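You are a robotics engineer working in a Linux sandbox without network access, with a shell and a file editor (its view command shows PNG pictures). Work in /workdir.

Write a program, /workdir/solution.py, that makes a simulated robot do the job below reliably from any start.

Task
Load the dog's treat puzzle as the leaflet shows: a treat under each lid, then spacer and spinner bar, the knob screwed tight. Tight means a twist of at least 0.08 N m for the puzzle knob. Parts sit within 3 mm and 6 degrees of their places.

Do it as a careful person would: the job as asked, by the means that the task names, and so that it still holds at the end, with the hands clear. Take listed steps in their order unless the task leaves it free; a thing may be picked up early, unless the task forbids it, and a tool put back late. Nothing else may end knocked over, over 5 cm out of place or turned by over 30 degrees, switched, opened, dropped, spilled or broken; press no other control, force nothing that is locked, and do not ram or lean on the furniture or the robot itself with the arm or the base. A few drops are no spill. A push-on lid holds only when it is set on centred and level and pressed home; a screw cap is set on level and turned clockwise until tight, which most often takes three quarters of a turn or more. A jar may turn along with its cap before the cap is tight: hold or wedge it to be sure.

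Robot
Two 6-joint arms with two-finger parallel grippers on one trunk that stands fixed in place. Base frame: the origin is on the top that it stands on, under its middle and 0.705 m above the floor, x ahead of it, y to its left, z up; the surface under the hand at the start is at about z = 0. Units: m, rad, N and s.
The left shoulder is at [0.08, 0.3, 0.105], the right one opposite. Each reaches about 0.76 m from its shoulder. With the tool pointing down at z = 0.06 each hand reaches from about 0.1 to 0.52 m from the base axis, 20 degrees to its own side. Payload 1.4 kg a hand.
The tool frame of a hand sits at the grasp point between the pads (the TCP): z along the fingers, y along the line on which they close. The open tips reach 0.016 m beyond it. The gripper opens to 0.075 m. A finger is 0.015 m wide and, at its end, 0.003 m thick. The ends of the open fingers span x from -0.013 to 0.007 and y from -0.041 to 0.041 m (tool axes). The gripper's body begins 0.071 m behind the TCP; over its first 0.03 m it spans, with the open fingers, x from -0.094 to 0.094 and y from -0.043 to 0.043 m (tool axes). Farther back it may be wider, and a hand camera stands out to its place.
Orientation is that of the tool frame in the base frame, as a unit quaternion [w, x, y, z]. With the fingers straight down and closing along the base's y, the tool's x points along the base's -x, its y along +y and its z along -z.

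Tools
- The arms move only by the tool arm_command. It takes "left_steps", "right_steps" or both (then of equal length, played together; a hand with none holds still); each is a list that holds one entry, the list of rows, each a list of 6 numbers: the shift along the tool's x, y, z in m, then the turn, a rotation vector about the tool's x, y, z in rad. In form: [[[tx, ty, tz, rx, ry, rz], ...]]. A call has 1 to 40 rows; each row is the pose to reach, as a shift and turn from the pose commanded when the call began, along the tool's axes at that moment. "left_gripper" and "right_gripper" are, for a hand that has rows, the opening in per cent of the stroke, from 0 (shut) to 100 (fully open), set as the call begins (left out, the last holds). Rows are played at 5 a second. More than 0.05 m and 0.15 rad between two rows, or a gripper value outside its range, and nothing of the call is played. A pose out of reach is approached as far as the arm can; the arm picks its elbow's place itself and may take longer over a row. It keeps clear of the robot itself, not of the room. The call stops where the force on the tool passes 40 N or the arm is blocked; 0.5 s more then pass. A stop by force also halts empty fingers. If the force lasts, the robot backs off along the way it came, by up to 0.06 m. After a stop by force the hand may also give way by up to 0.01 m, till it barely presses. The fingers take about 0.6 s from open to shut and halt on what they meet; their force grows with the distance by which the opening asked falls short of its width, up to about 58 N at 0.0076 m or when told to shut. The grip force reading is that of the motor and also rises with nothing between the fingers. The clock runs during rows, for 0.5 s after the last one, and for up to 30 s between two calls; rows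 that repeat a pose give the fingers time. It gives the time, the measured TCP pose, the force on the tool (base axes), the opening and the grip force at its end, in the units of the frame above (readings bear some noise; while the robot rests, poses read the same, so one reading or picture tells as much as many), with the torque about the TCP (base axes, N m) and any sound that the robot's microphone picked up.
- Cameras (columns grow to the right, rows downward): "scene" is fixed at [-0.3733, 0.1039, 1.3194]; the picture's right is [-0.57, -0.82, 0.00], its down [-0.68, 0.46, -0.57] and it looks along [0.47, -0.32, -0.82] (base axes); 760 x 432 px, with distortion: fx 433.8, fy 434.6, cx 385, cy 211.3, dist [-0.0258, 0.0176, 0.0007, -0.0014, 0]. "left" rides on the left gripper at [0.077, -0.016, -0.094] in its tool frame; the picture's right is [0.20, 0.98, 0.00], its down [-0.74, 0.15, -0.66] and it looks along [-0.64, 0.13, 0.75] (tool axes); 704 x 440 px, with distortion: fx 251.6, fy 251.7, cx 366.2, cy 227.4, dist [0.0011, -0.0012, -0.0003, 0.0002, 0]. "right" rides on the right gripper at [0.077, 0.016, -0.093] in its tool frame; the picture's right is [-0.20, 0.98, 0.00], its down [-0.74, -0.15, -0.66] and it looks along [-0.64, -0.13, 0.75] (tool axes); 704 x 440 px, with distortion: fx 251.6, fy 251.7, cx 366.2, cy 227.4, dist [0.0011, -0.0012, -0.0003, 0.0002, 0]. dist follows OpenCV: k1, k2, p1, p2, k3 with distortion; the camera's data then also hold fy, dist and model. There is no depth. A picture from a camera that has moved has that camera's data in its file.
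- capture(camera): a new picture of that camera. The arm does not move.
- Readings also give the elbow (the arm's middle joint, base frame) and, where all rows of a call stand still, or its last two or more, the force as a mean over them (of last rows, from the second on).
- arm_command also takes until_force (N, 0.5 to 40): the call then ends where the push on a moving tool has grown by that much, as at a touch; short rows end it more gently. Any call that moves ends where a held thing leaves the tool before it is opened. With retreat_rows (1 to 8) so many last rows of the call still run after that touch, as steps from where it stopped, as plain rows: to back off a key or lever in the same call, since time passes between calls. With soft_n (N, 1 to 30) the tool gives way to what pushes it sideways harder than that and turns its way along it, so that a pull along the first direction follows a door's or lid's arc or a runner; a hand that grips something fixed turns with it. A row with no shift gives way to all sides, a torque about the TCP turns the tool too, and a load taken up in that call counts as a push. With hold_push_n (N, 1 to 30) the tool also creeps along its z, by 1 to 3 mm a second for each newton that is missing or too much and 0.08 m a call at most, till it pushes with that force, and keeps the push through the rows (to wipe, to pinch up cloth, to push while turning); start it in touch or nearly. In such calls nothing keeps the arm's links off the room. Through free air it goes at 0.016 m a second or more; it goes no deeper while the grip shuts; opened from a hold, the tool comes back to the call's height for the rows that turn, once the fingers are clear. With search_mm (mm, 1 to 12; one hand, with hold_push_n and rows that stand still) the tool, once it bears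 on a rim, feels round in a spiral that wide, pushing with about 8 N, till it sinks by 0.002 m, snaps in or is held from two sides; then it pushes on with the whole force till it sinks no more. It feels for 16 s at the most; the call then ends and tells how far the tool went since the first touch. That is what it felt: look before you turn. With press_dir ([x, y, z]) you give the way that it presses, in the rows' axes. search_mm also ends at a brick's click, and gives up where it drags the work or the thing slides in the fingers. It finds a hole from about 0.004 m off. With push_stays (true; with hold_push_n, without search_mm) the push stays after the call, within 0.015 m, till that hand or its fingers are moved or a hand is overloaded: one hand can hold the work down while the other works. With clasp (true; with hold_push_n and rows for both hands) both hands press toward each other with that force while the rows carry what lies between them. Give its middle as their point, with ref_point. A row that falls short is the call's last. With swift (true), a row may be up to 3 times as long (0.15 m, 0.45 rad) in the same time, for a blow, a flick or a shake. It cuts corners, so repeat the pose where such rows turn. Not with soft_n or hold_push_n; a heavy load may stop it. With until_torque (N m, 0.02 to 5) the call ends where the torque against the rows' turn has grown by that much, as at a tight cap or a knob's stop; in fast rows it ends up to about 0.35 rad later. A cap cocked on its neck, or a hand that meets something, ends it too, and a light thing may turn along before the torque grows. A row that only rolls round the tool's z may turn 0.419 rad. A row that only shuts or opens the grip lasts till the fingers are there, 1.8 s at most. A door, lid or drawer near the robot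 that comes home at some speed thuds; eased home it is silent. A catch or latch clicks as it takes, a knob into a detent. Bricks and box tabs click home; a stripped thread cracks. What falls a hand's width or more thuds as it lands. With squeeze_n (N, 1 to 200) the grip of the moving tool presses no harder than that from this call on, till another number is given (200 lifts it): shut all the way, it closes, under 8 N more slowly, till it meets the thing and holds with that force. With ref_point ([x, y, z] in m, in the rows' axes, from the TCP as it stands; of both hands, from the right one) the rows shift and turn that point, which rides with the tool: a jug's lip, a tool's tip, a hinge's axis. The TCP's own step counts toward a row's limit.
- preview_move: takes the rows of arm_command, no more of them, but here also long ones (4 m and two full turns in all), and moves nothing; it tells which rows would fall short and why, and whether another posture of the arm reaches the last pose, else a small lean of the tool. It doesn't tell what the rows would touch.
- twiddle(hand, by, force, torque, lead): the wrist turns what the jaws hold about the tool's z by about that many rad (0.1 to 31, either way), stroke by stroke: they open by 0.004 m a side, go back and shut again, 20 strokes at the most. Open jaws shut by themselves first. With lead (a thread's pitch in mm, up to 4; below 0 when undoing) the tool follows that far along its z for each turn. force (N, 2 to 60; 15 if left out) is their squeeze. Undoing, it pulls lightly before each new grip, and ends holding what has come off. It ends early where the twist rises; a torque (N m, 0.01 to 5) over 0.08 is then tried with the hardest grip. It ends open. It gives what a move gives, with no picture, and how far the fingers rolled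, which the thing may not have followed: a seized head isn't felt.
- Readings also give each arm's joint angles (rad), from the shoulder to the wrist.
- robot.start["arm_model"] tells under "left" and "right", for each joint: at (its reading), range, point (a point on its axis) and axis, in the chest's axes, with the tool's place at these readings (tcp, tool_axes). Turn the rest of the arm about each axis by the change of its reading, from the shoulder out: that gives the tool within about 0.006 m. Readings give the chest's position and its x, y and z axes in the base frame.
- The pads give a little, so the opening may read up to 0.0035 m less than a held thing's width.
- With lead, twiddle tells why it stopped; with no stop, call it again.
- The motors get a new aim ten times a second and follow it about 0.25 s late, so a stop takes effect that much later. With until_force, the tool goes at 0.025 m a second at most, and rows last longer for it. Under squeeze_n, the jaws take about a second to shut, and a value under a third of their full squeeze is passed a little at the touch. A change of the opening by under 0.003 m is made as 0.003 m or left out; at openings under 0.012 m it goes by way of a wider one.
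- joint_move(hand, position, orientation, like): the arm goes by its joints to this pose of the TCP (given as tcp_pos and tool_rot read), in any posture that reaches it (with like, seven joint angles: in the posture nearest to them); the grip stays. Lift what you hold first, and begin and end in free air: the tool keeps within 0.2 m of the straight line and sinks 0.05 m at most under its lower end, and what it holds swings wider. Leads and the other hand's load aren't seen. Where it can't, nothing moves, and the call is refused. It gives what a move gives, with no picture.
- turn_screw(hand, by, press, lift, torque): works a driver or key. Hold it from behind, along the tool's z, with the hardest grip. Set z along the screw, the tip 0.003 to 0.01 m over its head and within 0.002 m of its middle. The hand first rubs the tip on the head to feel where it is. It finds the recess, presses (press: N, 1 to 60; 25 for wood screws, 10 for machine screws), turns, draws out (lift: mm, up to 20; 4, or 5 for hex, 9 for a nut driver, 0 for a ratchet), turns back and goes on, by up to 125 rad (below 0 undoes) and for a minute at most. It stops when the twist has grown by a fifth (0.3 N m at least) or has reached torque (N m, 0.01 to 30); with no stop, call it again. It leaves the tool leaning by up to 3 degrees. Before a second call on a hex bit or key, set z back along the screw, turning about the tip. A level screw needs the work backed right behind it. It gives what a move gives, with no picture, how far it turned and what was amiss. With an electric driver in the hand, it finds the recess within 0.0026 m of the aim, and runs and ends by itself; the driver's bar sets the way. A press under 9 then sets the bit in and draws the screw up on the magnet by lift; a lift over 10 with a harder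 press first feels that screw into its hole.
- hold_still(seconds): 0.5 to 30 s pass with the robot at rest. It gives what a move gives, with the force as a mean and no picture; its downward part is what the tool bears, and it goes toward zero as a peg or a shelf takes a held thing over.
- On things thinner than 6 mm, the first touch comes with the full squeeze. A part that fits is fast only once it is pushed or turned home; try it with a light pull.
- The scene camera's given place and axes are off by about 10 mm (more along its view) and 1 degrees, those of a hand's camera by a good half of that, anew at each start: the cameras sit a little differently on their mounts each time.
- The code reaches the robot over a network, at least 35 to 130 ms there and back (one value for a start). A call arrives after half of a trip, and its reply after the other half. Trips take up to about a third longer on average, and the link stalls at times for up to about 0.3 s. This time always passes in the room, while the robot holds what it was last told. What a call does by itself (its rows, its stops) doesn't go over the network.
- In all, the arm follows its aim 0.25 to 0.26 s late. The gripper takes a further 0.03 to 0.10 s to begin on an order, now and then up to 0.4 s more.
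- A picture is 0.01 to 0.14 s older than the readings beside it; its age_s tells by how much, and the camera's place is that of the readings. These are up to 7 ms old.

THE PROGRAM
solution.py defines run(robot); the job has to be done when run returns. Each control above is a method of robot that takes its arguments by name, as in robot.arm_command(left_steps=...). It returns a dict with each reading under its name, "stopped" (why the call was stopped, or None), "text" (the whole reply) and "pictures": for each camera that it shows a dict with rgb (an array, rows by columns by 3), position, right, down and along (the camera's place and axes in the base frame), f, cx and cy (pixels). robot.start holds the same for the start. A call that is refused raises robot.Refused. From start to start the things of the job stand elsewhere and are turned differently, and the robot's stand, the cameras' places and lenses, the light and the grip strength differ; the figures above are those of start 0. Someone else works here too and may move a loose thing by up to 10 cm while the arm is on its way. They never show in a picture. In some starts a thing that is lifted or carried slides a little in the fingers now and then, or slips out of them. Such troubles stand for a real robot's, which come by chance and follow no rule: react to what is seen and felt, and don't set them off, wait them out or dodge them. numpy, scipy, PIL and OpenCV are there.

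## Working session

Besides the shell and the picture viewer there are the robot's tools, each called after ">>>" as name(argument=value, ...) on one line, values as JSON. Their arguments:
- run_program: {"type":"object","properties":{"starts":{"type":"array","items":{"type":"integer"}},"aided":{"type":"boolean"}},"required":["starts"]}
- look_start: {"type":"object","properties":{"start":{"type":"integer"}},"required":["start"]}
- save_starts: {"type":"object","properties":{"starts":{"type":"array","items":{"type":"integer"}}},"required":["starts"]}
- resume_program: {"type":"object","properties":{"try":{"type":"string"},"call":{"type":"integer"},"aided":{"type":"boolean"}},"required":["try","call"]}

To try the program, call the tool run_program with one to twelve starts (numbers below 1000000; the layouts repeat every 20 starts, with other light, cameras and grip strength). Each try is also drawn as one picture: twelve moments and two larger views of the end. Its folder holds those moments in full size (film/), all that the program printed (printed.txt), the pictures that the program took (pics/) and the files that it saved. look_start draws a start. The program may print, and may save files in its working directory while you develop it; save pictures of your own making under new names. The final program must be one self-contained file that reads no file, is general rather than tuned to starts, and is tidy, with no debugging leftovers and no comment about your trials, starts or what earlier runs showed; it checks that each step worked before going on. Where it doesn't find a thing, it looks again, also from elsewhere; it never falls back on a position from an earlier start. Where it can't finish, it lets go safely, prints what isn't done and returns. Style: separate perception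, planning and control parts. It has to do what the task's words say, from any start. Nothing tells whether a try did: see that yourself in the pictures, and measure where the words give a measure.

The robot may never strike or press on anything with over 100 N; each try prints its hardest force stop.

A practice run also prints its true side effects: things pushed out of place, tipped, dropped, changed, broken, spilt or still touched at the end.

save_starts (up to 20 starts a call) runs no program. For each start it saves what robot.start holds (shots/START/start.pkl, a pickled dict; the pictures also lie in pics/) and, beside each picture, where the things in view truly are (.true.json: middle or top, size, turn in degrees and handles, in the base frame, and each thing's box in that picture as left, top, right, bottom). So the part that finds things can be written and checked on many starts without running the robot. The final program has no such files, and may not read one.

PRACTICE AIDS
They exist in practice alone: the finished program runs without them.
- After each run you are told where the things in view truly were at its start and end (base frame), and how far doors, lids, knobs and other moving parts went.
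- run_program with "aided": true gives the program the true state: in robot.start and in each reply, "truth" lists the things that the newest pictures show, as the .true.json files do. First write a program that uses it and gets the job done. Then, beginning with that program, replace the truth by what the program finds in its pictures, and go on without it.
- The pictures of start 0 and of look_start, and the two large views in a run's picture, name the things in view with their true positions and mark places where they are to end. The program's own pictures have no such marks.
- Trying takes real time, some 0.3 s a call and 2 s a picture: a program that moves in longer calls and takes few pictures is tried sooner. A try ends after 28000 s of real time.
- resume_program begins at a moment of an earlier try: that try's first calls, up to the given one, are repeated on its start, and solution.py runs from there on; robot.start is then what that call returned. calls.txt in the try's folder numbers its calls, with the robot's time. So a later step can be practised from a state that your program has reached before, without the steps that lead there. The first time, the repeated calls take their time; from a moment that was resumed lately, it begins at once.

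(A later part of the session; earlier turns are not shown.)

```bash
cd /workdir && cat src/60_control.py src/90_dev.py
```

```text
# ----------------------------------------------------------------------------
# Control: moving an arm
# ----------------------------------------------------------------------------

class Setback(Exception):
    """A step has gone wrong, but may be tried again."""


class Arm:
    """Moves one arm along joint paths, making up for the friction and the play in its joints."""

    FRICTION = np.array([4.0, 13.0, 10.0, 9.0, 5.5, 7.0]) * 1e-3    # rad by which a joint trails its command
    PLAY = np.radians([0.17, 0.05, 0.05, 0.05, 0.05, 0.05])         # by which a link trails its joint's reading
    DEAD_BAND = np.array([0.8, 1.5, 1.2, 1.2, 1.5, 4.0]) * 1e-3     # smaller moves are not worth making
    RUN_UP = np.array([11.0, 4.0, 4.0, 4.0, 6.0, 8.0]) * 1e-3       # enough to take up friction and play

    def __init__(self, robot, calibration, side):
        self.robot, self.calibration, self.side, self.model = robot, calibration, side, calibration.arms[side]
        self.reply = robot.start
        self.angles = self.model.solve(tool_reading(self.reply, side))
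        self.command = self.model.forward(self.angles)      # the pose that the robot was last told
        self.goal = self.angles                             # the joint angles that this was meant to give
        self.leads = np.array([-self.FRICTION, self.FRICTION])
        self.play = np.zeros(6)
        self.trim = np.zeros(6)             # what the latest picture adds to the calibration
        self.offset = np.zeros(6)           # how far beyond a pose the joints must aim to settle at it
        self.load = None
        self.cast = np.ones(3)              # of the hand camera's colours

    @property
    def joints(self):
        return self.angles - self.play

    @property
    def tool(self):
        return self.calibration.tool(self.side, self.joints + self.trim)

    @property
    def opening(self):
        return self.reply[self.side + "_gripper_width"]

    @property
    def holds(self):
        return self.load is not None and self.opening > self.load.kind.width - 6 * MM

    def note(self, angles):
        self.play = np.clip(self.play + angles - self.angles, -self.PLAY, self.PLAY)
        self.angles = angles

    def take(self, reply):
        self.reply = reply
        self.note(self.model.solve(tool_reading(reply, self.side)))
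        if reply["stopped"]:
            self.command, self.goal = self.model.forward(self.angles), self.joints
            raise Setback(reply["stopped"])

    def sync(self):
        """Make sure of the commanded pose by naming it outright; the hand must be in free air."""
        tool = self.model.forward(self.angles + self.leads.mean(axis=0))
        x, y, z, w = Rotation.from_matrix(tool[:3, :3]).as_quat().tolist()
        try:
            reply = self.robot.joint_move(hand=self.side, position=tool[:3, 3].tolist(), orientation=[w, x, y, z],
                                          like=list(self.reply[self.side + "_joint angles"]))
        except self.robot.Refused:
            return
        self.command = tool
        self.take(reply)

    def send(self, rows, **options):
        """Play rows of joint commands, in as many calls and with as many rows between as the limits demand."""
        tools = []
        for tool in self.model.forward(np.clip(rows, self.model.limits[:, 0] + 0.003, self.model.limits[:, 1] - 0.003)):
            last = tools[-1] if tools else self.command
            shift, spin = np.linalg.norm(step_between(last, tool).reshape(2, 3), axis=1)
            tools += list(between(last, tool, 1 + int(max(shift / 0.048, spin / 0.145))))
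        while tools:
            steps = inverse(self.command) @ np.array(tools[:40])
            steps = np.c_[steps[:, :3, 3], rotvec_of(steps[:, :3, :3])]
            count = np.argmax(np.r_[np.linalg.norm(steps[:, 3:], axis=1), 9.0] > 2.8)
            self.command, tools = tools[count - 1], tools[count:]
            self.take(self.robot.arm_command(**{self.side + "_steps": [steps[:count].tolist()]}, **options))

    def paced(self, path, pace):
        """Rows along a joint path, easing in and out; at a pace of 1 they are nearly as long as they may be."""
        fine = np.concatenate([np.linspace(a, b, 8, endpoint=False) for a, b in zip(path, path[1:])] + [path[-1:]])
        tools = self.model.forward(fine)
        shift = np.linalg.norm(np.diff(tools[:, :3, 3], axis=0), axis=1)
        spin = np.linalg.norm(rotvec_of(np.swapaxes(tools[:-1, :3, :3], 1, 2) @ tools[1:, :3, :3]), axis=1)
        effort = np.r_[0.0, np.cumsum(np.maximum(shift / 0.04, spin / 0.125) + 1e-9)]
        speeds = np.zeros(0)
        while speeds.sum() < effort[-1]:
            rank = np.arange(1, len(speeds) + 2)
            speeds = np.minimum(pace, np.minimum(0.35 * rank, 0.25 * rank[::-1]))
        marks = np.cumsum(speeds) / speeds.sum() * effort[-1]
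        return np.array([np.interp(marks, effort, column) for column in fine.T]).T

    def drive(self, start, rows, **options):
        """Play rows of joint angles, leading each joint by as much as it trails. Returns the way that each last ran."""
        path = np.vstack([start, rows])
        ways = np.sign(np.diff(path, axis=0)) * (np.ptp(path, axis=0) > self.DEAD_BAND)
        sag, plays = self.leads.mean(axis=0), np.where(ways == 0, self.play, ways * self.PLAY)
        commands = rows + plays + sag + ways * (self.leads[1] - sag)
        if len(rows) > 3:
            self.play, self.angles = plays[-3], self.joints + plays[-3]
        self.goal = rows[-1]
        self.send(np.vstack([commands, commands[-1], rows[-1] + plays[-1] + sag]), **options)
        self.play = np.where(np.ptp(path, axis=0) > 0.01, plays[-1], self.play)
        return ways[-1]

    def follow(self, path, pace=1.0, touching=False, **options):
        """Go through these joint waypoints. A move in free air teaches how far the joints trail."""
        path = np.vstack([self.joints, path])
        way = self.drive(path[0], self.paced(path, pace), **options)
        if not touching:
            usual = np.array([-self.FRICTION, self.FRICTION])
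            self.leads = usual + (self.leads - usual) * np.exp(-np.abs(path[-1] - path[0]).max())
            short = np.clip(self.goal + way * self.PLAY - self.angles, -0.006, 0.006)
            self.leads += np.array([way < 0, way > 0]) * 0.6 * short

    def line(self, poses):
        """Joint angles along straight lines through these tool poses, as far as they are in reach."""
        line = np.concatenate([between(a, b, 1 + int(pose_gap(a, b) / 0.01)) for a, b in zip(poses, poses[1:])])
        joints = self.calibration.joints(self.side, np.r_[poses[:1], line])
        joints = joints[np.cumsum(np.isnan(joints).any(axis=1)) == 0]
        if len(joints) < 2:
            raise Setback("the way is out of the arm's reach")
        return joints

    def glide(self, tools, pace=0.5, **options):
        """Go in straight lines through these tool poses."""
        self.follow(self.line([self.tool, *tools])[1:] - self.trim, pace, **options)

    def settle(self, tool):
        """Come down to a nearby pose with each joint running the same way every time, so that its miss repeats."""
        goal, *_, higher = self.line([tool, shifted(tool, 4 * MM * UP)]) + self.offset
        run_up = higher - goal + self.RUN_UP * np.where(higher - goal > 0.1 * self.DEAD_BAND, 1.0, -1.0)
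        self.drive(self.joints, goal + np.outer([0.95, 1.0, 0.55, 0.2, 0.0], run_up))
        self.play = -np.sign(run_up) * self.PLAY

    def note_miss(self):
        """Learn from the latest picture by how much the arm has missed the pose at which it was to settle."""
        self.offset = self.goal - self.joints - self.trim

    def descend(self, distance, pace=0.12):
        """Carry the last move on, straight down."""
        above = self.calibration.tool(self.side, self.goal - self.offset)
        line = self.line([above, shifted(above, -distance * UP)])
        self.drive(self.goal, self.paced(self.goal + line - line[0], pace))

    def twist(self, tools, torque):
        """Turn the hand through these poses; tell whether it has met this much torque on the way."""
        try:
            self.glide(tools, 1.0, touching=True, until_torque=torque)
        except Setback:
            if "torque" not in (self.reply["stopped"] or ""):
                raise
            return True
        return False

    def reach(self, tool, tolerance, tries=3):
        """Bring the TCP to a nearby pose, correcting till it is within the tolerance."""
        for _ in range(tries):
            if np.linalg.norm(self.tool[:3, 3] - tool[:3, 3]) > tolerance or pose_gap(self.tool, tool) > 3 * MM:
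                self.glide([tool], 0.3)

    def fingers(self, opening):
        return {self.side + "_gripper": float(np.clip(100 * opening / FULL_OPENING, 0.0, 100.0))}

    def stay(self, rows=1, **options):
        self.take(self.robot.arm_command(**{self.side + "_steps": [[[0.0] * 6] * rows]}, **options))

    def grip(self, squeeze):
        self.stay(2, squeeze_n=squeeze, **self.fingers(0.0))

    def let_go(self, opening):
        self.load = None
        self.stay(2, **self.fingers(opening))

    def snapshot(self):
        """A picture from the hand's camera, taken once the arm has come to rest."""
        for _ in range(3):
            picture = self.robot.capture(camera=self.side)["pictures"][self.side]
            angles = self.calibration.joints_behind(self.side, picture)
            creep = pose_gap(*self.model.forward([angles, self.angles]))
            self.note(angles)
            if creep < 1.2 * MM:
                break
            self.take(self.robot.hold_still(seconds=0.5))
        return Snapshot(picture, self.cast, self.side, self.joints, self.opening, self.load)

    def trust(self, view):
        """Take the tool to be where this picture, the latest, has placed it."""
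        self.trim = np.nan_to_num(self.calibration.joints(self.side, view.tool) - view.joints)


# ---- development wrapper (not part of the final program) ----
import pickle, traceback, io, time as _time
ONLY = ['spacer', 'spinner', 'knob']
LOG = []
NAMES = {'treat': 'dog treat', 'spacer': 'wooden spacer', 'knob': 'puzzle knob'}
class Rec:
    def __init__(s, robot):
        s.r, s.start, s.Refused, s.n, s.t, s.truth, s.cpu = robot, robot.start, robot.Refused, 0, 0.0, [], _time.process_time()
        s.spent = 0.0
    def __getattr__(s, name):
        def call(**a):
            s.n += 1; s.spent += _time.process_time() - s.cpu
            try: r = getattr(s.r, name)(**a)
            except s.Refused as e:
                say('REFUSED', name, e); LOG.append(dict(ev='refused', n=s.n, name=name, args=a, why=str(e))); raise
            k = {x: y for x, y in r.items() if x != 'pictures'}
            k['pictures'] = {c: {x: y for x, y in p.items() if x != 'rgb'} for c, p in r.get('pictures', {}).items()}
            LOG.append(dict(ev='call', n=s.n, name=name, args=a, reply=k))
            s.t = r.get('time', s.t)
            if name == 'capture': s.truth = r.get('truth', [])
            if r.get('stopped'): say('STOPPED', name, r['stopped'])
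            if name == 'twiddle' or 'search_mm' in a: say(name, r['text'][:420].replace('\n', ' | '))
            s.cpu = _time.process_time()
            return r
        return call
REC = None
def say(*a): print('%3d %3.0fs' % (REC.n, REC.t), *a)
def mm(v): return '[' + ' '.join('%.1f' % (1e3 * x) for x in v) + ']'
def dg(v): return '[' + ' '.join('%.1f' % np.degrees(x) for x in np.atleast_1d(v)) + ']'
def off_truth(kind, frame):
    c = [t for t in REC.truth if t['name'] == NAMES.get(kind.name, kind.name)]
    if not c: return 'no truth'
    t = min(c, key=lambda t: np.linalg.norm(np.array(t['centre']) - frame[:3, 3]))
    return 'err %s yaw %s tilt %.0f/%s' % (mm(frame[:3, 3] - t['centre']), dg(wrap(yaw_of(frame) - np.radians(t['yaw']), 2 * np.pi / kind.turns)) if kind.turns else '-', np.degrees(tilt_of(frame)), round(t.get('tilt', 0)))
def hook(cls, name, after=None, before=None):
    f = getattr(cls, name, None)
    if f is None: return
    def g(*a, **k):
        if before: before(*a, **k)
        r = f(*a, **k)
        if after: after(r, *a, **k)
        return r
    setattr(cls, name, g)
def _look(v, job, arm, *a, **k):
    v.n = REC.n
    LOG.append(dict(ev='look', n=REC.n, side=arm.side, camera=v.camera, tool=v.tool, joints=v.joints, opening=v.opening, located=v.located, surprise=getattr(job.scene.calibration, 'surprise', 0), puzzle=job.scene.puzzle, trim=arm.trim,
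                    load=v.load and (v.load.kind.name, v.load.pose), fitted=[(k.name, p) for k, p in job.scene.fitted], stage=job.scene.stage, truth=REC.truth))
def _track(ok, sc, v, *a, **k):
    LOG.append(dict(ev='load', n=REC.n, ok=ok, kind=v.load.kind.name, pose=v.load.pose, spread=v.load.spread))
    P = inverse(sc.puzzle) @ v.tool @ v.load.pose
    say('  load', ok, 'loc', v.located and round(sc.calibration.surprise), 'hand', mm(v.load.pose[:3, 3]), 'puz', mm(P[:3, 3]), 'tilt', dg(tilt_of(P)), 'w %.1f' % (v.opening * 1e3), off_truth(v.load.kind, v.tool @ v.load.pose))
def _puz(sc):
    t = [t for t in REC.truth if t['name'] == 'treat puzzle']
    return 'puzzle %s %s' % (mm(sc.puzzle[:3, 3]), dg(yaw_of(sc.puzzle))) + (' true %s %s' % (t[0]['centre'][:2], t[0]['yaw']) if t else '')
def _survey(_, job):
    say('surveyed', _puz(job.scene))
    for k in KINDS: say('   ', k.name, [(mm(t.place), round(float(t.evidence), 2)) for t in job.scene.ranked(k)[:job.scene.missing[k] + 1]])
def _setback(s, *a): Exception.__init__(s, *a); say('SETBACK', *a)
def _follow(_, arm, path, *a, **k):
    goal = np.atleast_2d(path)[-1]
    LOG.append(dict(ev='follow', n=REC.n, side=arm.side, goal=goal, got=arm.joints, angles=arm.angles, leads=arm.leads.copy(), touching=k.get('touching', False)))
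def _transfer(p, pl, th, task):
    say('  plan', p and (p.side, round(float(p.cost), 1), 'lean', dg(np.arccos(min(1, -p.tool[2, 2]))), 'relay' if p.level is not None else ''), mm(th.place), 'ev %.2f' % th.evidence, off_truth(th.kind, th.pose))
def _measure(m, sc, v, kind, place, *a):
    say('  measured', kind.name, 'sup %.2f share %.2f' % (m.support, m.share), mm(step_between(place, m.pose)[:3]), dg(step_between(place, m.pose)[3:]), off_truth(kind, sc.puzzle @ m.pose), _puz(sc))
hook(Job, 'look', _look); hook(Scene, 'track_load', _track); hook(Job, 'survey', _survey); hook(Arm, 'follow', _follow); hook(Planner, 'transfer', _transfer); hook(Scene, 'measure', _measure)
hook(Job, 'do', before=lambda job, task: say('== TASK', task.name))
hook(Arm, 'grip', lambda _, arm, *a: say('  grip w %.1f f %.1f' % (arm.opening * 1e3, arm.reply[arm.side + '_finger_force'])))
hook(Job, 'lower', lambda _, job, arm, goal, h, *a, **k: say('  lowered to %.1f of %.1f' % (1e3 * job.height_over(arm, goal), 1e3 * h), 'F', arm.reply[arm.side + '_wrist_force']))
hook(Job, 'look_at', before=lambda job, p, d, *a: say('  look_at', mm(p), d))
hook(Job, 'set_down', before=lambda job, arm, p, l: say('  set_down', mm(p[:3, 3]), dg(tilt_of(p))))
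Setback.__init__ = _setback
Job.ATTEMPTS = 4
_do = Job.do
def _try_do(job, task):
    if REC.t > 750: return say('OUT OF TIME', task.name)
    try: _do(job, task)
    except GiveUp as e: say('GAVE UP', e)
Job.do = _try_do
_run, _steps = run, leaflet_steps
def leaflet_steps(): return [t for t in _steps() if ONLY is None or any(o in t.name for o in ONLY)]
def run(robot):
    global REC
    REC = Rec(robot)
    try: _run(REC)
    except Exception: print(traceback.format_exc())
    say('END compute %.0f s' % REC.spent)
    start = {k: v for k, v in robot.start.items() if k != 'pictures'}
    start['pictures'] = {c: {x: y for x, y in p.items() if x != 'rgb'} for c, p in robot.start['pictures'].items()}
    pickle.dump((start, LOG), open('log.pkl', 'wb'))
    print(' ' * 1500)
```

```bash
cd /workdir && cat src/70_job.py
```

```text
# ----------------------------------------------------------------------------
# Control: the job
# ----------------------------------------------------------------------------

class GiveUp(Exception):
    """The job cannot be finished."""


class Job:
    ATTEMPTS = 10
    STROKES = 20
    TIGHT = 0.12            # N m: the least twist that the knob is given, with a margin over the 0.08 asked
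    HOVER = 13 * MM         # how high over its entry a part is first brought
    # Stations (azimuth, radius, height, lean) from which each hand first looks round, and further ones.
    SURVEY = [(70, 0.22, 0.24, 28), (15, 0.22, 0.24, 28), (-40, 0.22, 0.24, 28),
              (-45, 0.15, 0.14, 4), (15, 0.15, 0.14, 4), (75, 0.15, 0.14, 4)]
    SECOND_SURVEY = [(40, 0.2, 0.26, 34), (-12, 0.2, 0.26, 34), (-62, 0.2, 0.26, 34), (-20, 0.2, 0.18, 12)]

    def __init__(self, robot):
        self.robot, self.scene = robot, Scene(robot.start)
        self.arms = {side: Arm(robot, self.scene.calibration, side) for side in SIDES}
        self.planner = Planner(self.scene, lambda side: self.arms[side].tool)
        self.steps = leaflet_steps()
        self.to_do = list(self.steps)
        self.busy = None        # the arm that is not parked
        self.upset = False      # whether that arm has yet to recover from a setback
        self.view = None        # the latest picture
        self.source = None      # the tool's pose at the latest grasp
        self.last_seen = {}     # where each kind of part was last had to do with
        self.strayed = set()    # the kinds of which one has ended up somewhere else than intended

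    # Getting about

    def travel(self, side, tool, opening=None):
        """Bring a hand to a pose by a clear way, after parking the other one."""
        arm = self.arms[side]
        if self.busy not in (None, arm):
            self.park()
        self.busy, arm.trim = arm, np.zeros(6)
        goal = self.scene.calibration.joints(side, tool)
        path = None if np.isnan(goal).any() else self.planner.route(
            side, arm.joints, goal, max(arm.opening, opening or 0.0), arm.load)
        if path is not None:
            arm.follow(path, 0.75 if arm.load else 1.0, **({} if opening is None else arm.fingers(opening)))
        if path is None or pose_gap(arm.tool, tool) > 0.015:
            self.planner.barred.append((side, tool))
            raise Setback("the hand cannot get there")
        return arm

    def park(self):
        self.travel(self.busy.side, self.planner.parked(self.busy.side), FULL_OPENING)
        self.busy = None

    def look(self, arm):
        """Take a picture, and see in it where the hand and what it holds truly are."""
        view = self.view = arm.snapshot()
        view.located = self.scene.locate(view)
        arm.trust(view)
        if arm.load and not (arm.holds and self.scene.track_load(view)) and not arm.holds:
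            raise Setback(f"the {arm.load.kind.name} has slipped out")
        return view

    def look_at(self, point, distance, sides=SIDES):
        """Go and look at a point; None if no hand can."""
        choice = self.planner.lookout(point, distance, sides)
        return choice and self.look(self.travel(*choice, FULL_OPENING))

    def views_of(self, task):
        """The latest picture and, as far as they are asked for, others of the task's place."""
        yield self.view
        for distance in (0.17, 0.2):
            view = self.look_at((self.scene.puzzle @ task.place)[:3, 3], distance)
            if view:
                yield view

    # Finding things

    def draw_in(self):
        """Bring both hands up and in from wherever they start, and park them."""
        for side, arm in self.arms.items():
            x, y, _ = arm.tool[:3, 3] - arm.model.base
            azimuth = np.degrees(np.arctan2(y if side == "left" else -y, x))
            poses = [self.planner.station(side, azimuth, 0.25, 0.2, 20), self.planner.parked(side)]
            arm.sync()
            arm.follow(self.scene.calibration.joints(side, np.array(poses)))

    def look_round(self, side, stations):
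        """Pictures from those of the stations that the hand can get to."""
        views = []
        for station in stations:
            try:
                views.append(self.travel(side, self.planner.station(side, *station), FULL_OPENING).snapshot())
            except Setback:
                self.recover()
        return views

    def survey(self):
        """Look round with both hands: calibrate the cameras and the arms, and find the puzzle and the parts."""
        scene, views = self.scene, []
        for stations in (self.SURVEY, self.SECOND_SURVEY):
            for side in SIDES[::-1]:
                new = self.look_round(side, stations)
                views += new
                for view in new:
                    view.cast = self.arms[side].cast = colour_cast(new)
                    scene.learn_seat(view)
            if any(scene.find_puzzle(view) for view in sorted(views, key=lambda view: abs(view.eye[1]))):
                break
        else:
            raise GiveUp("the puzzle is nowhere to be seen")
        unplaced = views
        for _ in range(2):
            unplaced = [view for view in unplaced if not scene.locate(view)]
        for side in SIDES:
            if sum(view.side == side for view in views if view not in unplaced) < 2:
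                self.look_at(scene.puzzle[:3, 3], 0.3, [side])
        scene.stage = scene.puzzle
        for view in views:
            scene.aim(view)
            scene.floor.add(view)
        for view in views:
            scene.scan(view)

    def find(self, kind):
        """A loose part of this kind that a close look has shown."""
        scene, last = self.scene, self.last_seen.get(kind, self.scene.puzzle[:3, 3])
        grid = apply(scene.stage, at_height(np.mgrid[-0.16:0.25:0.18, -0.45:0.5:0.18].reshape(2, -1).T, -0.02))
        grid = [np.r_[last[:2], 0.02]] * 2 + sorted(grid, key=lambda point: gap_xy(point, last))
        while grid:
            things = [thing for thing in scene.ranked(kind) if thing.looks < 3 and thing.evidence > 0.25]
            for thing in things[:scene.missing[kind]]:
                if thing.seen_in and thing.evidence > SURE:
                    return thing
            worthwhile = [thing for thing in things if thing.evidence > 0.25 + 0.05 * thing.looks
                          + 0.1 * (gap_xy(thing.place, last) > 0.15 and kind in self.strayed and len(grid) > 18)]
            if worthwhile:
                worthwhile[0].looks += 1
                view = self.look_at(worthwhile[0].place, 0.15 + 0.02 * worthwhile[0].looks)
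            else:
                view = self.look_at(grid.pop(0), 0.27)
            if view:
                scene.scan(view)
                if kind in self.strayed and view.located:
                    scene.scan(view, [kind], on_puzzle=True)
        raise GiveUp(f"no {kind.name} is to be found")

    def confirm(self, arm, thing, kinds=KINDS):
        """Look at a part again; it may have been moved meanwhile."""
        view = self.look(arm)
        self.scene.scan(view, kinds)
        if thing.seen_in is not view:
            thing.seen_in = None
            raise Setback(f"the {thing.kind.name} is not where it was")

    # Picking up and setting down

    def hover(self, thing, task):
        """Choose a grasp and hold a hand over it, till a look from there bears it out. Returns the arm and the plan."""
        for looks in range(5):
            plan = self.planner.transfer(thing, task, 0.4 * 2 ** looks)
            if plan is None:
                thing.seen_in, thing.looks = None, thing.looks + 1
                raise Setback(f"no grasp suits the {thing.kind.name}")
            arm, above = self.arms[plan.side], backed(plan.tool, APPROACH)
            if looks and pose_gap(above, arm.tool) < 0.03:
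                return arm, plan
            self.confirm(self.travel(plan.side, above, thing.kind.width + GRIP_ROOM), thing)
        raise Setback(f"the {thing.kind.name} looks different each time")

    def pick(self, thing, task):
        """Take a part in hand. Returns the arm and the plan."""
        kind, self.last_seen[thing.kind] = thing.kind, thing.place
        arm, plan = self.hover(thing, task)
        above, expected = backed(plan.tool, APPROACH), thing.place
        arm.glide([above, plan.tool] if pose_gap(above, arm.tool) > 6 * MM else [plan.tool], 0.4)
        self.confirm(arm, thing, [kind])
        tool, part = shifted([plan.tool, plan.part], thing.place - expected)
        if gap_xy(thing.place, expected) < 10 * MM:
            arm.reach(tool, 1.5 * MM, 2)
        if pose_gap(arm.tool, tool) > 8 * MM:
            self.planner.barred.append((arm.side, tool))
            raise Setback(f"the hand does not get to the {kind.name}")
        arm.grip(kind.squeeze)
        if not -5 * MM < arm.opening - kind.width < 7 * MM:
            self.scene.misgripped(thing)
            raise Setback(f"the fingers did not close on the {kind.name}")
        self.scene.candidates.remove(thing)
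        self.source, held = arm.tool, inverse(arm.tool) @ part
        held[1, 3] -= apply(held, [kind.hold * UP])[0, 1]
        eye = self.scene.calibration.seat(arm.side)[:3, 3]
        arm.load = Load(kind, held, 1.0 if tilt_of(thing.pose) < 0.03 else 5.0, eye)
        arm.glide([shifted(arm.tool, 4 * MM * UP), backed(arm.tool, APPROACH)], 0.4)
        self.look(arm)
        return arm, plan

    def release(self, arm, room, rise=3 * MM):
        """Open the fingers by this much, draw back, first straight up, and look."""
        arm.let_go(arm.opening + room)
        above = shifted(arm.tool, rise * UP)
        arm.glide([above, backed(above, APPROACH - rise)], 0.4, touching=True)
        return self.look(arm)

    def set_down(self, arm, part, level):
        """Put the held part on a flat spot, and see how it has come to lie."""
        kind = arm.load.kind
        self.last_seen[kind] = part[:3, 3]
        self.look(self.travel(arm.side, backed(part @ inverse(arm.load.pose), 0.025)))
        arm.glide([shifted(part, -2 * MM * UP) @ inverse(arm.load.pose)], 0.2, touching=True)
        self.scene.expect(kind, pose(turn_z(yaw_of(part)), np.r_[part[:2, 3], level + kind.foot]))
        self.scene.scan(self.release(arm, GRIP_ROOM))

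    # Fitting a part

    def aimed(self, goal, height):
        return shifted(self.scene.puzzle @ goal, height * UP)

    def height_over(self, arm, goal):
        return (arm.tool @ arm.load.pose)[2, 3] - self.aimed(goal, 0.0)[2, 3]

    def present(self, arm, task):
        """Bring the held part over its place. Returns the pose in the puzzle's frame that it is to get."""
        scene, kind, height = self.scene, task.kind, task.entry + self.HOVER
        for tries in range(3):
            goals = shifted(scene.puzzle @ task.place @ symmetries(kind), task.release * UP)
            best = self.planner.best_goal(arm.side, arm.load, goals, height - task.release)
            if best is None:
                raise Setback(f"the {kind.name} cannot be fitted as it is held")
            goal = inverse(scene.puzzle) @ shifted(best, -task.release * UP)
            view = self.look(self.travel(arm.side, self.aimed(goal, height) @ inverse(arm.load.pose)))
            if view.located or tries:
                if pose_gap(arm.tool @ arm.load.pose, self.aimed(goal, height)) < 0.012:
                    arm.offset = -arm.trim
                    return goal
            elif not scene.find_puzzle(view):
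                view = self.look(self.travel(arm.side, self.planner.overlook(arm.side)))
                if not view.located and not scene.find_puzzle(view):
                    break
        raise Setback("the puzzle is not where it was")

    def line_up(self, arm, goal, height, tolerance):
        """Hold the part at this height over its goal, correcting by sight till it is within the tolerance."""
        for tries in range(4):
            arm.settle(self.aimed(goal, height) @ inverse(arm.load.pose))
            self.look(arm)
            arm.note_miss()
            miss = step_between(arm.tool @ arm.load.pose, self.aimed(goal, height))
            if np.hypot(*miss[:2]) < tolerance + 0.15 * MM * tries and np.linalg.norm(miss[3:]) < 0.03:
                return

    def drop_in(self, arm, task, goal):
        """Let a treat go as low in its well as the fingers reach."""
        self.line_up(arm, goal, task.entry + 5 * MM, 1.5 * MM)
        sink = self.planner.sink(task, self.aimed(goal, task.release) @ inverse(arm.load.pose), arm.opening + 6 * MM)
        arm.descend(self.height_over(arm, goal) - task.release + sink, 0.2)
        self.release(arm, 5 * MM, sink + 3 * MM)

    def engage(self, arm, task, goal):
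        """Get a part started on the post or in its well. Returns the height to which it has been pushed."""
        depth = min(task.entry + 2 * MM, 14 * MM)
        started = task.entry - (2 * MM if task.kind is KNOB else 0.55 * depth)
        for aside in self.planner.PECKS:
            aim = shifted(goal, (inverse(self.scene.puzzle) @ arm.tool)[:3, :2] @ aside * [1, 1, 0])
            self.line_up(arm, aim, task.entry + 3.5 * MM, 0.7 * MM)
            arm.descend(self.height_over(arm, goal) - task.entry + depth)
            located, height = self.look(arm).located, self.height_over(arm, goal)
            if height < started:
                return task.entry - depth
            if located and abs(height - task.entry) < 6 * MM:
                arm.load.felt(arm.tool[2, :3], task.entry - 0.6 * MM - height)
        raise Setback(f"the {task.name} does not go in")

    def slide_home(self, arm, task, goal):
        """Put a lid in its well, or a part on the post, and press it lightly on its seat."""
        height = self.engage(arm, task, goal)
        for depth in (3 * MM, 15 * MM):
            arm.descend(height + depth, 0.2)
            height = -depth
            self.look(arm)
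            if self.height_over(arm, goal) < 2.5 * MM:
                break
        if self.height_over(arm, goal) > 5 * MM:
            raise Setback(f"the {task.name} sticks")
        if task.kind not in LIDS.values():
            self.scene.put(task)
        self.release(arm, 12 * MM)

    def start_thread(self, arm, task, goal):
        """Set the knob on the post and turn it till it withstands a light pull."""
        for _ in range(4):
            self.engage(arm, task, goal)
            down = shifted(arm.tool, -3 * MM * UP)
            room = self.scene.calibration.arms[arm.side].limits[5, 1] - 0.3 - arm.angles[5]
            cocked = arm.twist(self.planner.rolled(down, np.linspace(0.0, min(room, 2.6), 12)[1:]), 0.15)
            before = arm.tool
            arm.glide([shifted(before, 9 * MM * UP)], 0.2, touching=True)
            if arm.tool[2, 3] - before[2, 3] < 4.5 * MM and arm.holds:
                arm.glide([before], 0.2, touching=True)
                self.scene.put(task)
                self.release(arm, GRIP_ROOM)
                return
            goal = self.present(arm, task)
        raise Setback("the knob does not take the thread")

    def install(self, arm, task):
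        """Fit the held part in its place, and check that it sits there."""
        self.last_seen[task.kind] = (self.scene.puzzle @ task.place)[:3, 3]
        goal = self.present(arm, task)
        self.scene.calibration.loosen_puzzle(0.3 * MM, 0.1)
        {TREAT: self.drop_in, KNOB: self.start_thread}.get(task.kind, self.slide_home)(arm, task, goal)
        if not self.scene.has(task):
            self.strayed.add(task.kind)
            if not self.take_stock(task):
                raise Setback(f"the {task.name} is not in its place")
            self.strayed.discard(task.kind)

    def take_stock(self, task):
        """See whether a treat or a lid lies in its place, and note it if so."""
        if any(self.scene.shows_in_place(view, task) for view in self.views_of(task)):
            self.scene.put(task)
        return self.scene.has(task)

    # The spinner bar and the knob, once they are on the post

    def straighten(self, task):
        """Turn the bar till it lies as in the leaflet."""
        scene = self.scene
        for _ in range(4):
            yaws = (scene.bar_yaw(view, task) for view in self.views_of(task))
            yaw = next((yaw for yaw in yaws if yaw is not None), None)
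            if yaw is None:
                raise Setback("the spinner bar is not to be seen")
            if abs(yaw) < np.radians(3.0):
                return
            bars = scene.puzzle @ pose(turn_z(np.linspace(yaw, 0.0, 9))) @ task.place
            choice = self.planner.spin(bars[0], bars[-1])
            if choice is None:
                raise GiveUp("no hand can turn the spinner bar")
            tools = bars @ choice[1]
            arm = self.travel(choice[0], backed(tools[0], 0.03), BAR.width + GRIP_ROOM)
            self.look(arm)
            arm.glide(tools[:1], 0.4)
            arm.grip(8.0)
            arm.glide(tools[1:], 0.3, touching=True)
            scene.fitted[BAR] = task.place
            self.release(arm, GRIP_ROOM)
        raise Setback("the spinner bar does not stay straight")

    def firm_twist(self, arm):
        """Twist the knob on in a firm grip, which slips well before anything else gives; tell whether it is tight."""
        arm.grip(25.0)
        torques = []
        for tool in self.planner.rolled(arm.tool, np.linspace(0.08, 0.32, 5)):
            arm.glide([tool], 0.4, touching=True)
            torques.append(arm.reply[arm.side + "_wrist_torque"][2])
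        return np.mean(torques[1:]) > self.TIGHT

    def tighten(self, task):
        """Screw the knob down, stroke by stroke, till it is tight on its seat."""
        scene, opening = self.scene, KNOB.width + GRIP_ROOM
        strokes = {side: self.planner.stroke(side, scene.puzzle @ task.place) for side in SIDES}
        side = min(SIDES, key=lambda side: strokes[side][1] - (self.arms[side] is self.busy))
        stroke, height = inverse(scene.puzzle) @ strokes[side][0], task.release
        arm = self.travel(side, self.aimed(stroke[0], 0.035), opening)
        for count in range(self.STROKES):
            seen = scene.knob_height(self.look(arm), task)
            height = np.clip(height if seen is None else (height + seen) / 2, 0.0, task.entry)
            arm.reach(self.aimed(stroke[0], height), 2 * MM, 2)
            arm.grip(14.0)
            if abs(arm.opening - KNOB.width) > 4 * MM:
                scene.take_back(task)
                self.strayed.add(KNOB)
                raise Setback("the knob is not on the post")
            stopped = arm.twist(self.aimed(stroke[1:], height - 0.7 * MM), self.TIGHT)
            tight = (stopped or count > 13) and self.firm_twist(arm)
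            if tight:
                self.release(arm, GRIP_ROOM)
                break
            arm.let_go(opening)
            height = max(height - 0.7 * MM, 0.0)
            behind = stroke[:np.argmin(pose_gap(self.aimed(stroke, height), arm.tool)) + 1]
            arm.glide(self.aimed(behind[::-1], height), 1.0)
        else:
            raise GiveUp("the knob does not get tight")
        if all((scene.knob_height(view, task) or 0.0) > 3.5 * MM for view in self.views_of(task)):
            raise GiveUp("the knob jams above its seat")

    # The whole

    def recover(self):
        """After a setback, get the busy hand into free air and put down what it still holds."""
        arm, rise = self.busy, 0.015
        if arm is not None:
            if arm.load and not arm.holds:
                self.last_seen[arm.load.kind] = arm.tool[:3, 3]
                self.strayed.add(arm.load.kind)
            if not arm.holds:
                arm.let_go(min(max(arm.opening, 0.03) + 8 * MM, FULL_OPENING))
            elif gap_xy((arm.tool @ arm.load.pose)[:3, 3], self.scene.puzzle[:3, 3]) < 0.02:
                bottom = (arm.tool @ arm.load.pose)[2, 3] - arm.load.kind.foot
                rise = max(rise, PUZZLE_HEIGHT + POST_TOP + 0.01 - bottom)
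            above = shifted(arm.tool, rise * UP)
            arm.glide([above, backed(above, 0.02)] if arm.load else [backed(above, 0.025)], 0.4, touching=True)
            arm.sync()
            if self.scene.stage is not None:
                self.look(arm)
            if arm.load:
                back = self.source @ arm.load.pose
                self.set_down(arm, *self.planner.put_aside(arm.side, arm.load, arm.tool)
                              or (back, apply(back, arm.load.kind.shape.corners)[:, 2].min()))
        self.upset = False

    def persist(self, action, task):
        """Try an action till it tells that it is done, recovering from setbacks."""
        for _ in range(self.ATTEMPTS):
            try:
                if self.upset:
                    self.recover()
                if action(task) is not False:
                    return
            except Setback:
                self.upset = True
        raise GiveUp(f"the {task.name} would not go in its place")

    def advance(self, task):
        """Take a step of the leaflet on as far as one grasp gets it; tell whether it is done."""
        scene, kind = self.scene, task.kind
        if kind in self.strayed and task.cavity and not scene.has(task):
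            self.take_stock(task)
        if not scene.has(task):
            arm, plan = self.pick(self.find(kind), task)
            if plan.level is not None:
                self.set_down(arm, plan.goal, plan.level)
                return False
            self.install(arm, task)
        if kind is BAR:
            self.straighten(task)
        if kind is KNOB:
            self.tighten(task)
        return True

    def recheck(self, task):
        """Make sure that a lid or the bar has stayed in its place, and put it back if not."""
        if task.kind is BAR:
            self.straighten(task)
        elif task.kind in LIDS.values() and self.scene.has(task):
            self.scene.take_back(task)
            self.strayed.add(task.kind)
        return task.kind not in LIDS.values() or self.advance(task)

    def load_puzzle(self):
        self.draw_in()
        self.survey()
        while self.to_do:
            self.persist(self.advance, self.to_do[0])
            self.to_do.pop(0)
        for task in self.steps:
            self.to_do = [task]
            self.persist(self.recheck, task)
        self.to_do = []

    def clear_hands(self):
        """Put down whatever is still held, and park."""
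        for _ in range(3):
            try:
                if self.upset or (self.busy and self.busy.load):
                    self.recover()
                if self.busy:
                    self.park()
                return
            except Setback:
                self.upset = True
        print("Not done: a hand could not be brought clear.")


def run(robot):
    job = Job(robot)
    try:
        job.load_puzzle()
    except (GiveUp, Setback, robot.Refused) as reason:
        job.upset = True
        print(f"Stopped: {reason}. Not done: {', '.join(task.name for task in job.to_do)}.")
    job.clear_hands()
```

```bash
cd /workdir && cat dev/fake.py dev/build.sh && cat dev/resume.py && ls dev runs exp 2>/dev/null | head -80
```

```text
"""crude offline stand-in for the robot, to catch Python bugs"""
from plan20 import *
def lab2rgb(sat,hue,L):
    k=(L+16)/100; lab=np.array([[[L,sat*k*np.cos(np.radians(hue)),sat*k*np.sin(np.radians(hue))]]],np.float32)
    return np.clip(cv2.cvtColor(lab,cv2.COLOR_Lab2RGB)[0,0],0,1)
PAINT={BEECH:lab2rgb(38,86,78),SHADED_BEECH:lab2rgb(38,86,78),DOWEL:lab2rgb(40,82,72),RED:lab2rgb(85,31,48),BLUE:lab2rgb(70,-79,42),GREEN:lab2rgb(62,145,55),YELLOW:lab2rgb(70,94,80),
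 ORANGE:lab2rgb(70,62,65),BROWN:lab2rgb(56,42,35),BLACK:lab2rgb(2,0,15),GREY:lab2rgb(2,0,25),STEEL:lab2rgb(3,0,60),WHITE:lab2rgb(2,0,85),TABLE:lab2rgb(50,60,58),None:lab2rgb(3,0,30)}
STEPS=leaflet_steps()
class Refused(Exception): pass
class Fake:
    Refused=Refused
    def __init__(s,start,slip=0,move=0):
        s.rng=np.random.default_rng(start); s.start=dict(start_of(start)); s.puzzle,s.boards,things=layout(start)
        s.things=[dict(kind=k,pose=T,held=None) for k,T in things]; s.t=0; s.n=0; s.slip=slip; s.move=move
        s.cal=Calibration(s.start); s.cal.state=s.rng.normal(size=42)*np.sqrt(np.diag(s.cal.spread))*0.8
        s.cmd={k:tool_reading(s.start,k) for k in SIDES}; s.q={k:s.cal.arms[k].solve(s.cmd[k]) for k in SIDES}; s.open={k:.075 for k in SIDES}
        s.leaf=s.puzzle.copy(); s.cpu=time.process_time(); s.compute=0; s.npic=0
    def tool(s,k): return s.cal.tool(k,s.q[k])
    def pose_of(s,th): return th['pose'] if th['held'] is None else s.tool(th['held'])@th['pose']
    def tick(s):
        d=time.process_time()-s.cpu; s.compute+=d; s.t+=min(d,30)+.1; s.n+=1
    def reply(s,stopped=None):
        r=dict(stopped=stopped,text='',time=s.t,pictures={},truth=s.truth())
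        for k in SIDES:
            T=s.cal.arms[k].forward(s.q[k]); x,y,z,w=Rotation.from_matrix(T[:3,:3]).as_quat()
            r.update({k+'_tcp_pos':np.round(T[:3,3],4),k+'_tool_rot':np.round([w,x,y,z],3),k+'_gripper_width':s.open[k],k+'_finger_force':5.,k+'_wrist_force':np.zeros(3),k+'_wrist_torque':np.zeros(3),k+'_joint angles':np.insert(s.q[k],2,0)})
        s.cpu=time.process_time(); return r
    def truth(s):
        inv={v:k for k,v in BYNAME.items()}; out=[dict(name='treat puzzle',centre=list(s.puzzle[:2,3])+[.049],yaw=0,tilt=0)]
        for th in s.things:
            T=s.pose_of(th); out.append(dict(name=inv[th['kind']],centre=list(T[:3,3]),yaw=np.degrees(yaw_of(T)),tilt=np.degrees(tilt_of(T))))
        return out
    def floor(s,p): return .009*any(np.all(abs(p[:2]-b[:2])<[.17,.1225]) for b in s.boards)
    def rest_z(s,th,T):
        k=th['kind']; L=inverse(s.puzzle)@T; p=L[:3,3]
        if np.any(abs(p[:2])>[.1,.12]): return s.floor(T[:3,3])+k.foot
        for task in STEPS:
            if task.kind is k:
                d=gap_xy(p,task.place[:3,3]); tol=.008 if k is TREAT else .0017 if k in LIDS.values() else .0011
                if d<tol: return .037+task.place[2,3]+(task.entry if k is KNOB else 0)
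                if d<.012 and k not in (TREAT,KNOB): return .037+task.place[2,3]+task.entry
        return .037+k.foot
    def go(s,k,T):
        s.cmd[k]=T; q=s.cal.arms[k].solve(T)
        if np.isnan(q).any(): return
        D=Arm.FRICTION*.9; new=np.clip(s.q[k],q-D,q+D); old=s.q[k]; s.q[k]=new
        for th in s.things:
            if th['held']==k:
                P=s.pose_of(th)
                if tilt_of(P)<.2:
                    low=s.rest_z(th,P); was=(s.cal.tool(k,old)@th['pose'])[2,3]
                    if P[2,3]<low and was>low-.002: s.q[k]=s.cal.joints(k,shifted(s.tool(k),(low-P[2,3])*UP))
    def drop(s,th):
        T=s.pose_of(th); th['held']=None; T=pose(turn_z(yaw_of(T)) if tilt_of(T)<1 else np.eye(3),T[:3,3].copy()); T[2,3]=s.rest_z(th,T); th['pose']=T
    def fingers(s,k,w):
        held=[t for t in s.things if t['held']==k]
        if held:
            if w>held[0]['kind'].width: s.drop(held[0]); s.open[k]=w
            return
        for th in s.things:
            L=inverse(s.tool(k))@th['pose']; g=apply(L,[th['kind'].hold*UP])[0]
            if th['held'] is None and w<th['kind'].width<s.open[k]+.002 and abs(g[0])<.012 and abs(g[1])<s.open[k]/2 and -.01<g[2]<.024:
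                L[1,3]-=g[1]; th['pose'],th['held']=L,k; s.open[k]=th['kind'].width-.001; return
        s.open[k]=w
    def arm_command(s,**a):
        s.tick(); stopped=None
        for k in SIDES:
            if k+'_steps' not in a: continue
            rows=np.array(a[k+'_steps'][0]); assert 1<=len(rows)<=40 and np.isfinite(rows).all(); json.dumps(a)
            Ts=pose(turn(rows[:,3:]),rows[:,:3])
            for A,B in zip([np.eye(4),*Ts],Ts):
                d=np.linalg.norm(step_between(A,B).reshape(2,3),axis=1)
                if d[0]>.05 or d[1]>.15: raise Refused('row too long %s'%d)
            if k+'_gripper' in a: s.fingers(k,a[k+'_gripper']*.00075)
            for T in s.cmd[k]@Ts:
                s.go(k,T); s.t+=.2
                for th in s.things:
                    if th['held']==k and s.rng.random()<s.slip/60 and s.tool(k)[2,3]>.06:
                        s.drop(th); s.open[k]=0.; stopped='the held thing left the tool'; print('   FAKE slip',th['kind'].name,th['pose'][:3,3])
                if stopped: break
            s.q[k]=s.q[k]+s.rng.normal(size=6)*.0007*(np.abs(rows).max()>0)
            if s.rng.random()<s.move/40:
                c=[t for t in s.things if t['held'] is None and np.any(abs(t['pose'][:2,3]-s.puzzle[:2,3])>[.11,.13])]
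                if c:
                    th=min(c,key=lambda t:gap_xy(t['pose'][:3,3],s.tool(k)[:3,3])); T=shifted(th['pose'],np.r_[s.rng.uniform(-.07,.07,2),0])
                    if np.any(abs(T[:2,3]-s.puzzle[:2,3])>[.15,.17]) and s.tool(k)[2,3]>.08: th['pose']=T; s.drop(th); print('   FAKE moved',th['kind'].name)
        s.t+=.5; return s.reply(stopped)
    def joint_move(s,hand,position,orientation,like=None):
        s.tick(); w,x,y,z=orientation; s.go(hand,pose(Rotation.from_quat([x,y,z,w]).as_matrix(),position)); s.t+=1.2; return s.reply()
    def hold_still(s,seconds): s.tick(); s.t+=seconds; return s.reply()
    def preview_move(s,**a): s.tick(); r=s.reply(); r['text']='every row is in reach'; return r
    def twiddle(s,hand,by,**a):
        s.tick(); s.t+=20
        for th in s.things:
            if th['held']==hand or (th['kind'] is KNOB and gap_xy(th['pose'][:3,3],s.tool(hand)[:3,3])<.01):
                s.drop(th)
                if gap_xy(th['pose'][:3,3],s.puzzle[:3,3])<.002: th['pose'][2,3]=.037+.056
        s.open[hand]=.036; r=s.reply(); r['text']='twiddle: the twist rose'; return r
    def capture(s,camera):
        s.tick(); k=camera; p=dict(s.start['pictures'][k]); T=s.cal.arms[k].forward(s.q[k])@s.cal.seats[k]; s.npic+=1
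        p.update(position=T[:3,3],right=T[:3,0],down=T[:3,1],along=T[:3,2],rgb=s.render(k,p)); out=dict(pictures={k:p},truth=s.truth()); cv2.imwrite('pics/%03d_%s.png'%(s.n,k),p['rgb'][...,::-1]); s.cpu=time.process_time(); return out
    def render(s,k,p):
        C=s.cal.camera(k,s.q[k]); H,W=p['rgb'].shape[:2]; v,u=np.mgrid[:H,:W]
        rays=(np.dstack([(u-p['cx'])/p['f'],(v-p['cy'])/p['fy'],np.ones((H,W))])@C[:3,:3].T).astype(np.float32); eye=C[:3,3]
        z=np.where(rays[...,2]<-1e-3,-eye[2]/np.minimum(rays[...,2],-1e-3),9.); hit=eye+rays*z[...,None]
        im=(PAINT[TABLE]*(1+.05*np.sin(hit[...,:1]*300)*np.sin(hit[...,1:2]*20))).astype(np.float32); im[z>=9]=.5
        items=[(Solid(prism(oblong(170,122.5),0,9),WHITE),pose(pos=b),None) for b in s.boards]+[(Solid(LEAFLET.corners/MM,WHITE),s.leaf,None),(BLOCK,s.puzzle,None),(POST,s.puzzle,None)]
        items+=[(so,s.pose_of(th),th['kind']) for th in s.things for so in th['kind'].shape.solids]+[(so,s.tool(k),None) for so in gripper(round(s.open[k],3)).solids[:4]]+[(so,np.eye(4),None) for so in STAND]
        def cast(so,e,r):
            a=so.planes@np.r_[e,1]; b=r@so.planes[:,:3].T.astype(np.float32); t=-a.astype(np.float32)/np.where(abs(b)<1e-9,1e-9,b)
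            tin=np.where(b<0,t,-1); tout=np.where(b<0,99,t); return tin.max(-1),tout.min(-1),tin.argmax(-1),tout.argmin(-1)
        for so,T,kind in items:
            c=apply(inverse(C)@T,so.corners)
            if c[:,2].max()<.01: continue
            if c[:,2].min()>.005:
                px=c[:,:2]/c[:,2:]*p['f']+[p['cx'],p['cy']]; lo=np.clip(px.min(0)-2,0,[W,H]).astype(int); hi=np.clip(px.max(0)+2,0,[W,H]).astype(int)
            else: lo,hi=(0,0),(W,H)
            w=np.s_[lo[1]:hi[1],lo[0]:hi[0]]
            if rays[w].size==0: continue
            e=apply(inverse(T),[eye])[0]; r=rays[w]@T[:3,:3].astype(np.float32); tin,tout,f,_=cast(so,e,r); m=(tin<tout)&(tin>0)&(tin<z[w])
            col=PAINT[BEECH if so is BLOCK else so.colour]*(.82+.18*(so.planes[:,:3]@T[:3,:3].T@unit([-.3,.4,1])))[f][...,None]; loc=e+r*tin[...,None]
            if so is BLOCK:
                for task in STEPS[:4]:
                    mm=m&(loc[...,2]>-1e-4)&(gap_xy(loc,task.place[:3,3])<.04); mm[mm]=task.cavity.distance(loc[mm])<0
                    _,o,_,_=cast(task.cavity,e,r[mm]); tin[mm]=np.minimum(o,(-.03-e[2])/r[mm][:,2]); col[mm]*=.5
            if kind in (SPACER,BAR): col[(np.hypot(loc[...,0],loc[...,1])<.0045)]*=.4
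            im[w][m]=col[m]; z[w][m]=tin[m]
        return np.clip(cv2.GaussianBlur(im,(0,0),.7)*255+s.rng.normal(size=im.shape)*1.5,0,255).astype(np.uint8)
if __name__=='__main__':
    import os
    exec(compile(open('/workdir/src/90_dev.py').read(),'/workdir/src/90_dev.py','exec')); os.makedirs('/tmp/fake%s/pics'%sys.argv[1],exist_ok=True); os.chdir('/tmp/fake%s'%sys.argv[1])
    r=Fake(int(sys.argv[1]),*map(float,sys.argv[2:])); t0=time.time(); run(r)
    print('sim %.0f s, compute %.0f s, calls %d, pics %d, real %.0f'%(r.t,r.compute,r.n,r.npic,time.time()-t0))
    for th in r.things: T=inverse(r.puzzle)@r.pose_of(th); print(th['kind'].name,T[:3,3]*1e3,'yaw %.0f'%np.degrees(yaw_of(T)),end='; ')
#!/bin/sh
cd /workdir
if [ "$1" = final ]; then cat src/[0-8]*.py > solution.py; else cat src/[0-8]*.py src/90_dev.py > solution.py; fi
python -c "import ast;ast.parse(open('/workdir/solution.py').read())" && wc -l solution.py
"""resume.py RUN:START N experiment.py -> solution.py that goes on from call N with the job's state as it was then"""
import sys,pickle,glob,base64,zlib,types,os,io,contextlib,numpy as np,cv2
run,N,exp=sys.argv[1],int(sys.argv[2]),sys.argv[3]
d='/workdir/runs/%03d_start%s'%(int(run.split(':')[0]),run.split(':')[1]); cache='/tmp/state_%s_%d.pkl'%(run.replace(':','_'),N)
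class Stop(BaseException): pass
if not os.path.exists(cache):
    start,L=pickle.load(open(d+'/log.pkl','rb')); calls=[e for e in L if e['ev'] in('call','refused')]
    pics=sorted([f for f in glob.glob(d+'/pics/*.png') if '/000_' not in f],key=lambda f:int(f.split('/')[-1].split('_')[0]))
    bare=pickle.loads(pickle.dumps(start))
    for c,p in start['pictures'].items(): p['rgb']=cv2.imread(d+'/pics/000_%s.png'%c)[...,::-1].copy()
    class Replay:
        class Refused(Exception): pass
        def __init__(s): s.start,s.n,s.k=start,0,0
        def __getattr__(s,name):
            def call(**a):
                if s.n>=N: raise Stop
                e=calls[s.n]; s.n+=1; assert e['name']==name,(s.n,name,e['name'])
                if e['ev']=='refused': raise s.Refused(e['why'])
                r=dict(e['reply']); r['pictures']={c:dict(p) for c,p in r['pictures'].items()}
                for p in r['pictures'].values(): p['rgb']=cv2.imread(pics[s.k])[...,::-1].copy(); s.k+=1
                return r
            return call
    m=types.ModuleType('old'); sys.modules['old']=m; exec(compile(open(d+'/solution.py').read(),'old','exec'),m.__dict__)
    jobs=[]; m.hook(m.Job,'load_puzzle',before=jobs.append); tools={}; last={}
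    send=m.Arm.send
    def spy(arm,*a,**k): tools[arm.side]=(arm.command,arm.angles,arm.play); r=send(arm,*a,**k); tools.pop(arm.side); last[arm.side]=arm.command; return r
    m.Arm.send=spy
    try:
        with contextlib.redirect_stdout(io.StringIO()) as out: m.run(Replay())
    except Stop: pass
    print(out.getvalue()[-400:]); job=jobs[0]; sc=job.scene; c=sc.calibration
    for side,(cmd,ang,play) in tools.items(): job.arms[side].command,job.arms[side].angles,job.arms[side].play=cmd,ang,play
    for side,arm in job.arms.items():
        for e in calls[:N][::-1]:
            if e['ev']=='call' and (side+'_steps' in e['args'] or e['args'].get('hand')==side): break
        if arm.command is None and e['name']=='arm_command' and not e['reply']['stopped']: arm.command=last[side]
    S=dict(start=bare,cal=(c.state,c.spread,c.origin),stage=sc.stage,fitted=[(k.name,p) for k,p in sc.fitted],missing={k.name:v for k,v in sc.missing.items()},busy=job.busy and job.busy.side,
      votes=sc.floor.votes.astype(np.float16),things=[(t.kind.name,t.pose,t.spread,t.sighting,t.evidence) for t in sc.candidates],
      arms={s:dict({k:getattr(a,k) for k in('angles','command','leads','play','trim','cast')},reply={k:v for k,v in a.reply.items() if k not in('pictures','truth','arm_model')},load=a.load and (a.load.kind.name,a.load.pose,a.load.spread)) for s,a in job.arms.items()})
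    pickle.dump(S,open(cache,'wb'))
src=''.join(open(f).read() for f in sorted(glob.glob('/workdir/src/[0-9]*.py')))
src+='''

import base64,zlib
STATE=pickle.loads(zlib.decompress(base64.b64decode(%r)))
def _run(robot):
    S=STATE; robot.start=S['start']; robot.n=%d; job=Job(robot); sc=job.scene; c=sc.calibration; K={k.name:k for k in KINDS}
    c.state,c.spread,c.origin=S['cal']; sc.stage=S['stage']; sc.fitted=[(K[k],p) for k,p in S['fitted']]; sc.missing={K[k]:v for k,v in S['missing'].items()}
    sc.floor.votes=S['votes'].astype(float); sc.candidates=[Thing(K[k],*r) for k,*r in S['things']]; job.busy=job.arms.get(S['busy'])
    for s,a in S['arms'].items():
        job.arms[s].__dict__.update(a); job.arms[s].load=a['load'] and Thing(K[a['load'][0]],*a['load'][1:])
    experiment(job,job.busy,robot)
'''%(base64.b64encode(zlib.compress(open(cache,'rb').read())),N)+open(exp).read()
compile(src,'solution','exec'); open('/workdir/solution.py','w').write(src); print('written',len(src))
dev:
an1.py
an10.py
an11.py
an12.py
an13.py
an14.py
an15.py
an16.py
an17.py
an18.py
an2.py
an3.py
an4.py
an5.py
an6.py
an7.py
an8.py
an9.py
ba.py
ba6.py
ba7.py
ba8.py
bas.py
build.sh
cal4.py
crops.py
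det4.py
det6.py
ex1.py
ex2.py
ex3.py
ex4.py
fake.py
geo.py
kin.py
layouts.json
lib.py
mont.py
obs.pkl
obs5.pkl
plan20.py
resume.py
rv.py
show.py
src_v0
sv4.py

exp:
e1.py
e2.py

runs:
002_start0
003_start1
003_start2
003_start7
004_start0
004_start1
004_start10
004_start12
004_start13
004_start16
004_start18
004_start3
004_start4
004_start5
004_start6
004_start9
005_start0
006_start0
006_start1
006_start10
006_start13
006_start14
006_start3
006_start5
006_start7
008_start11
008_start7
```

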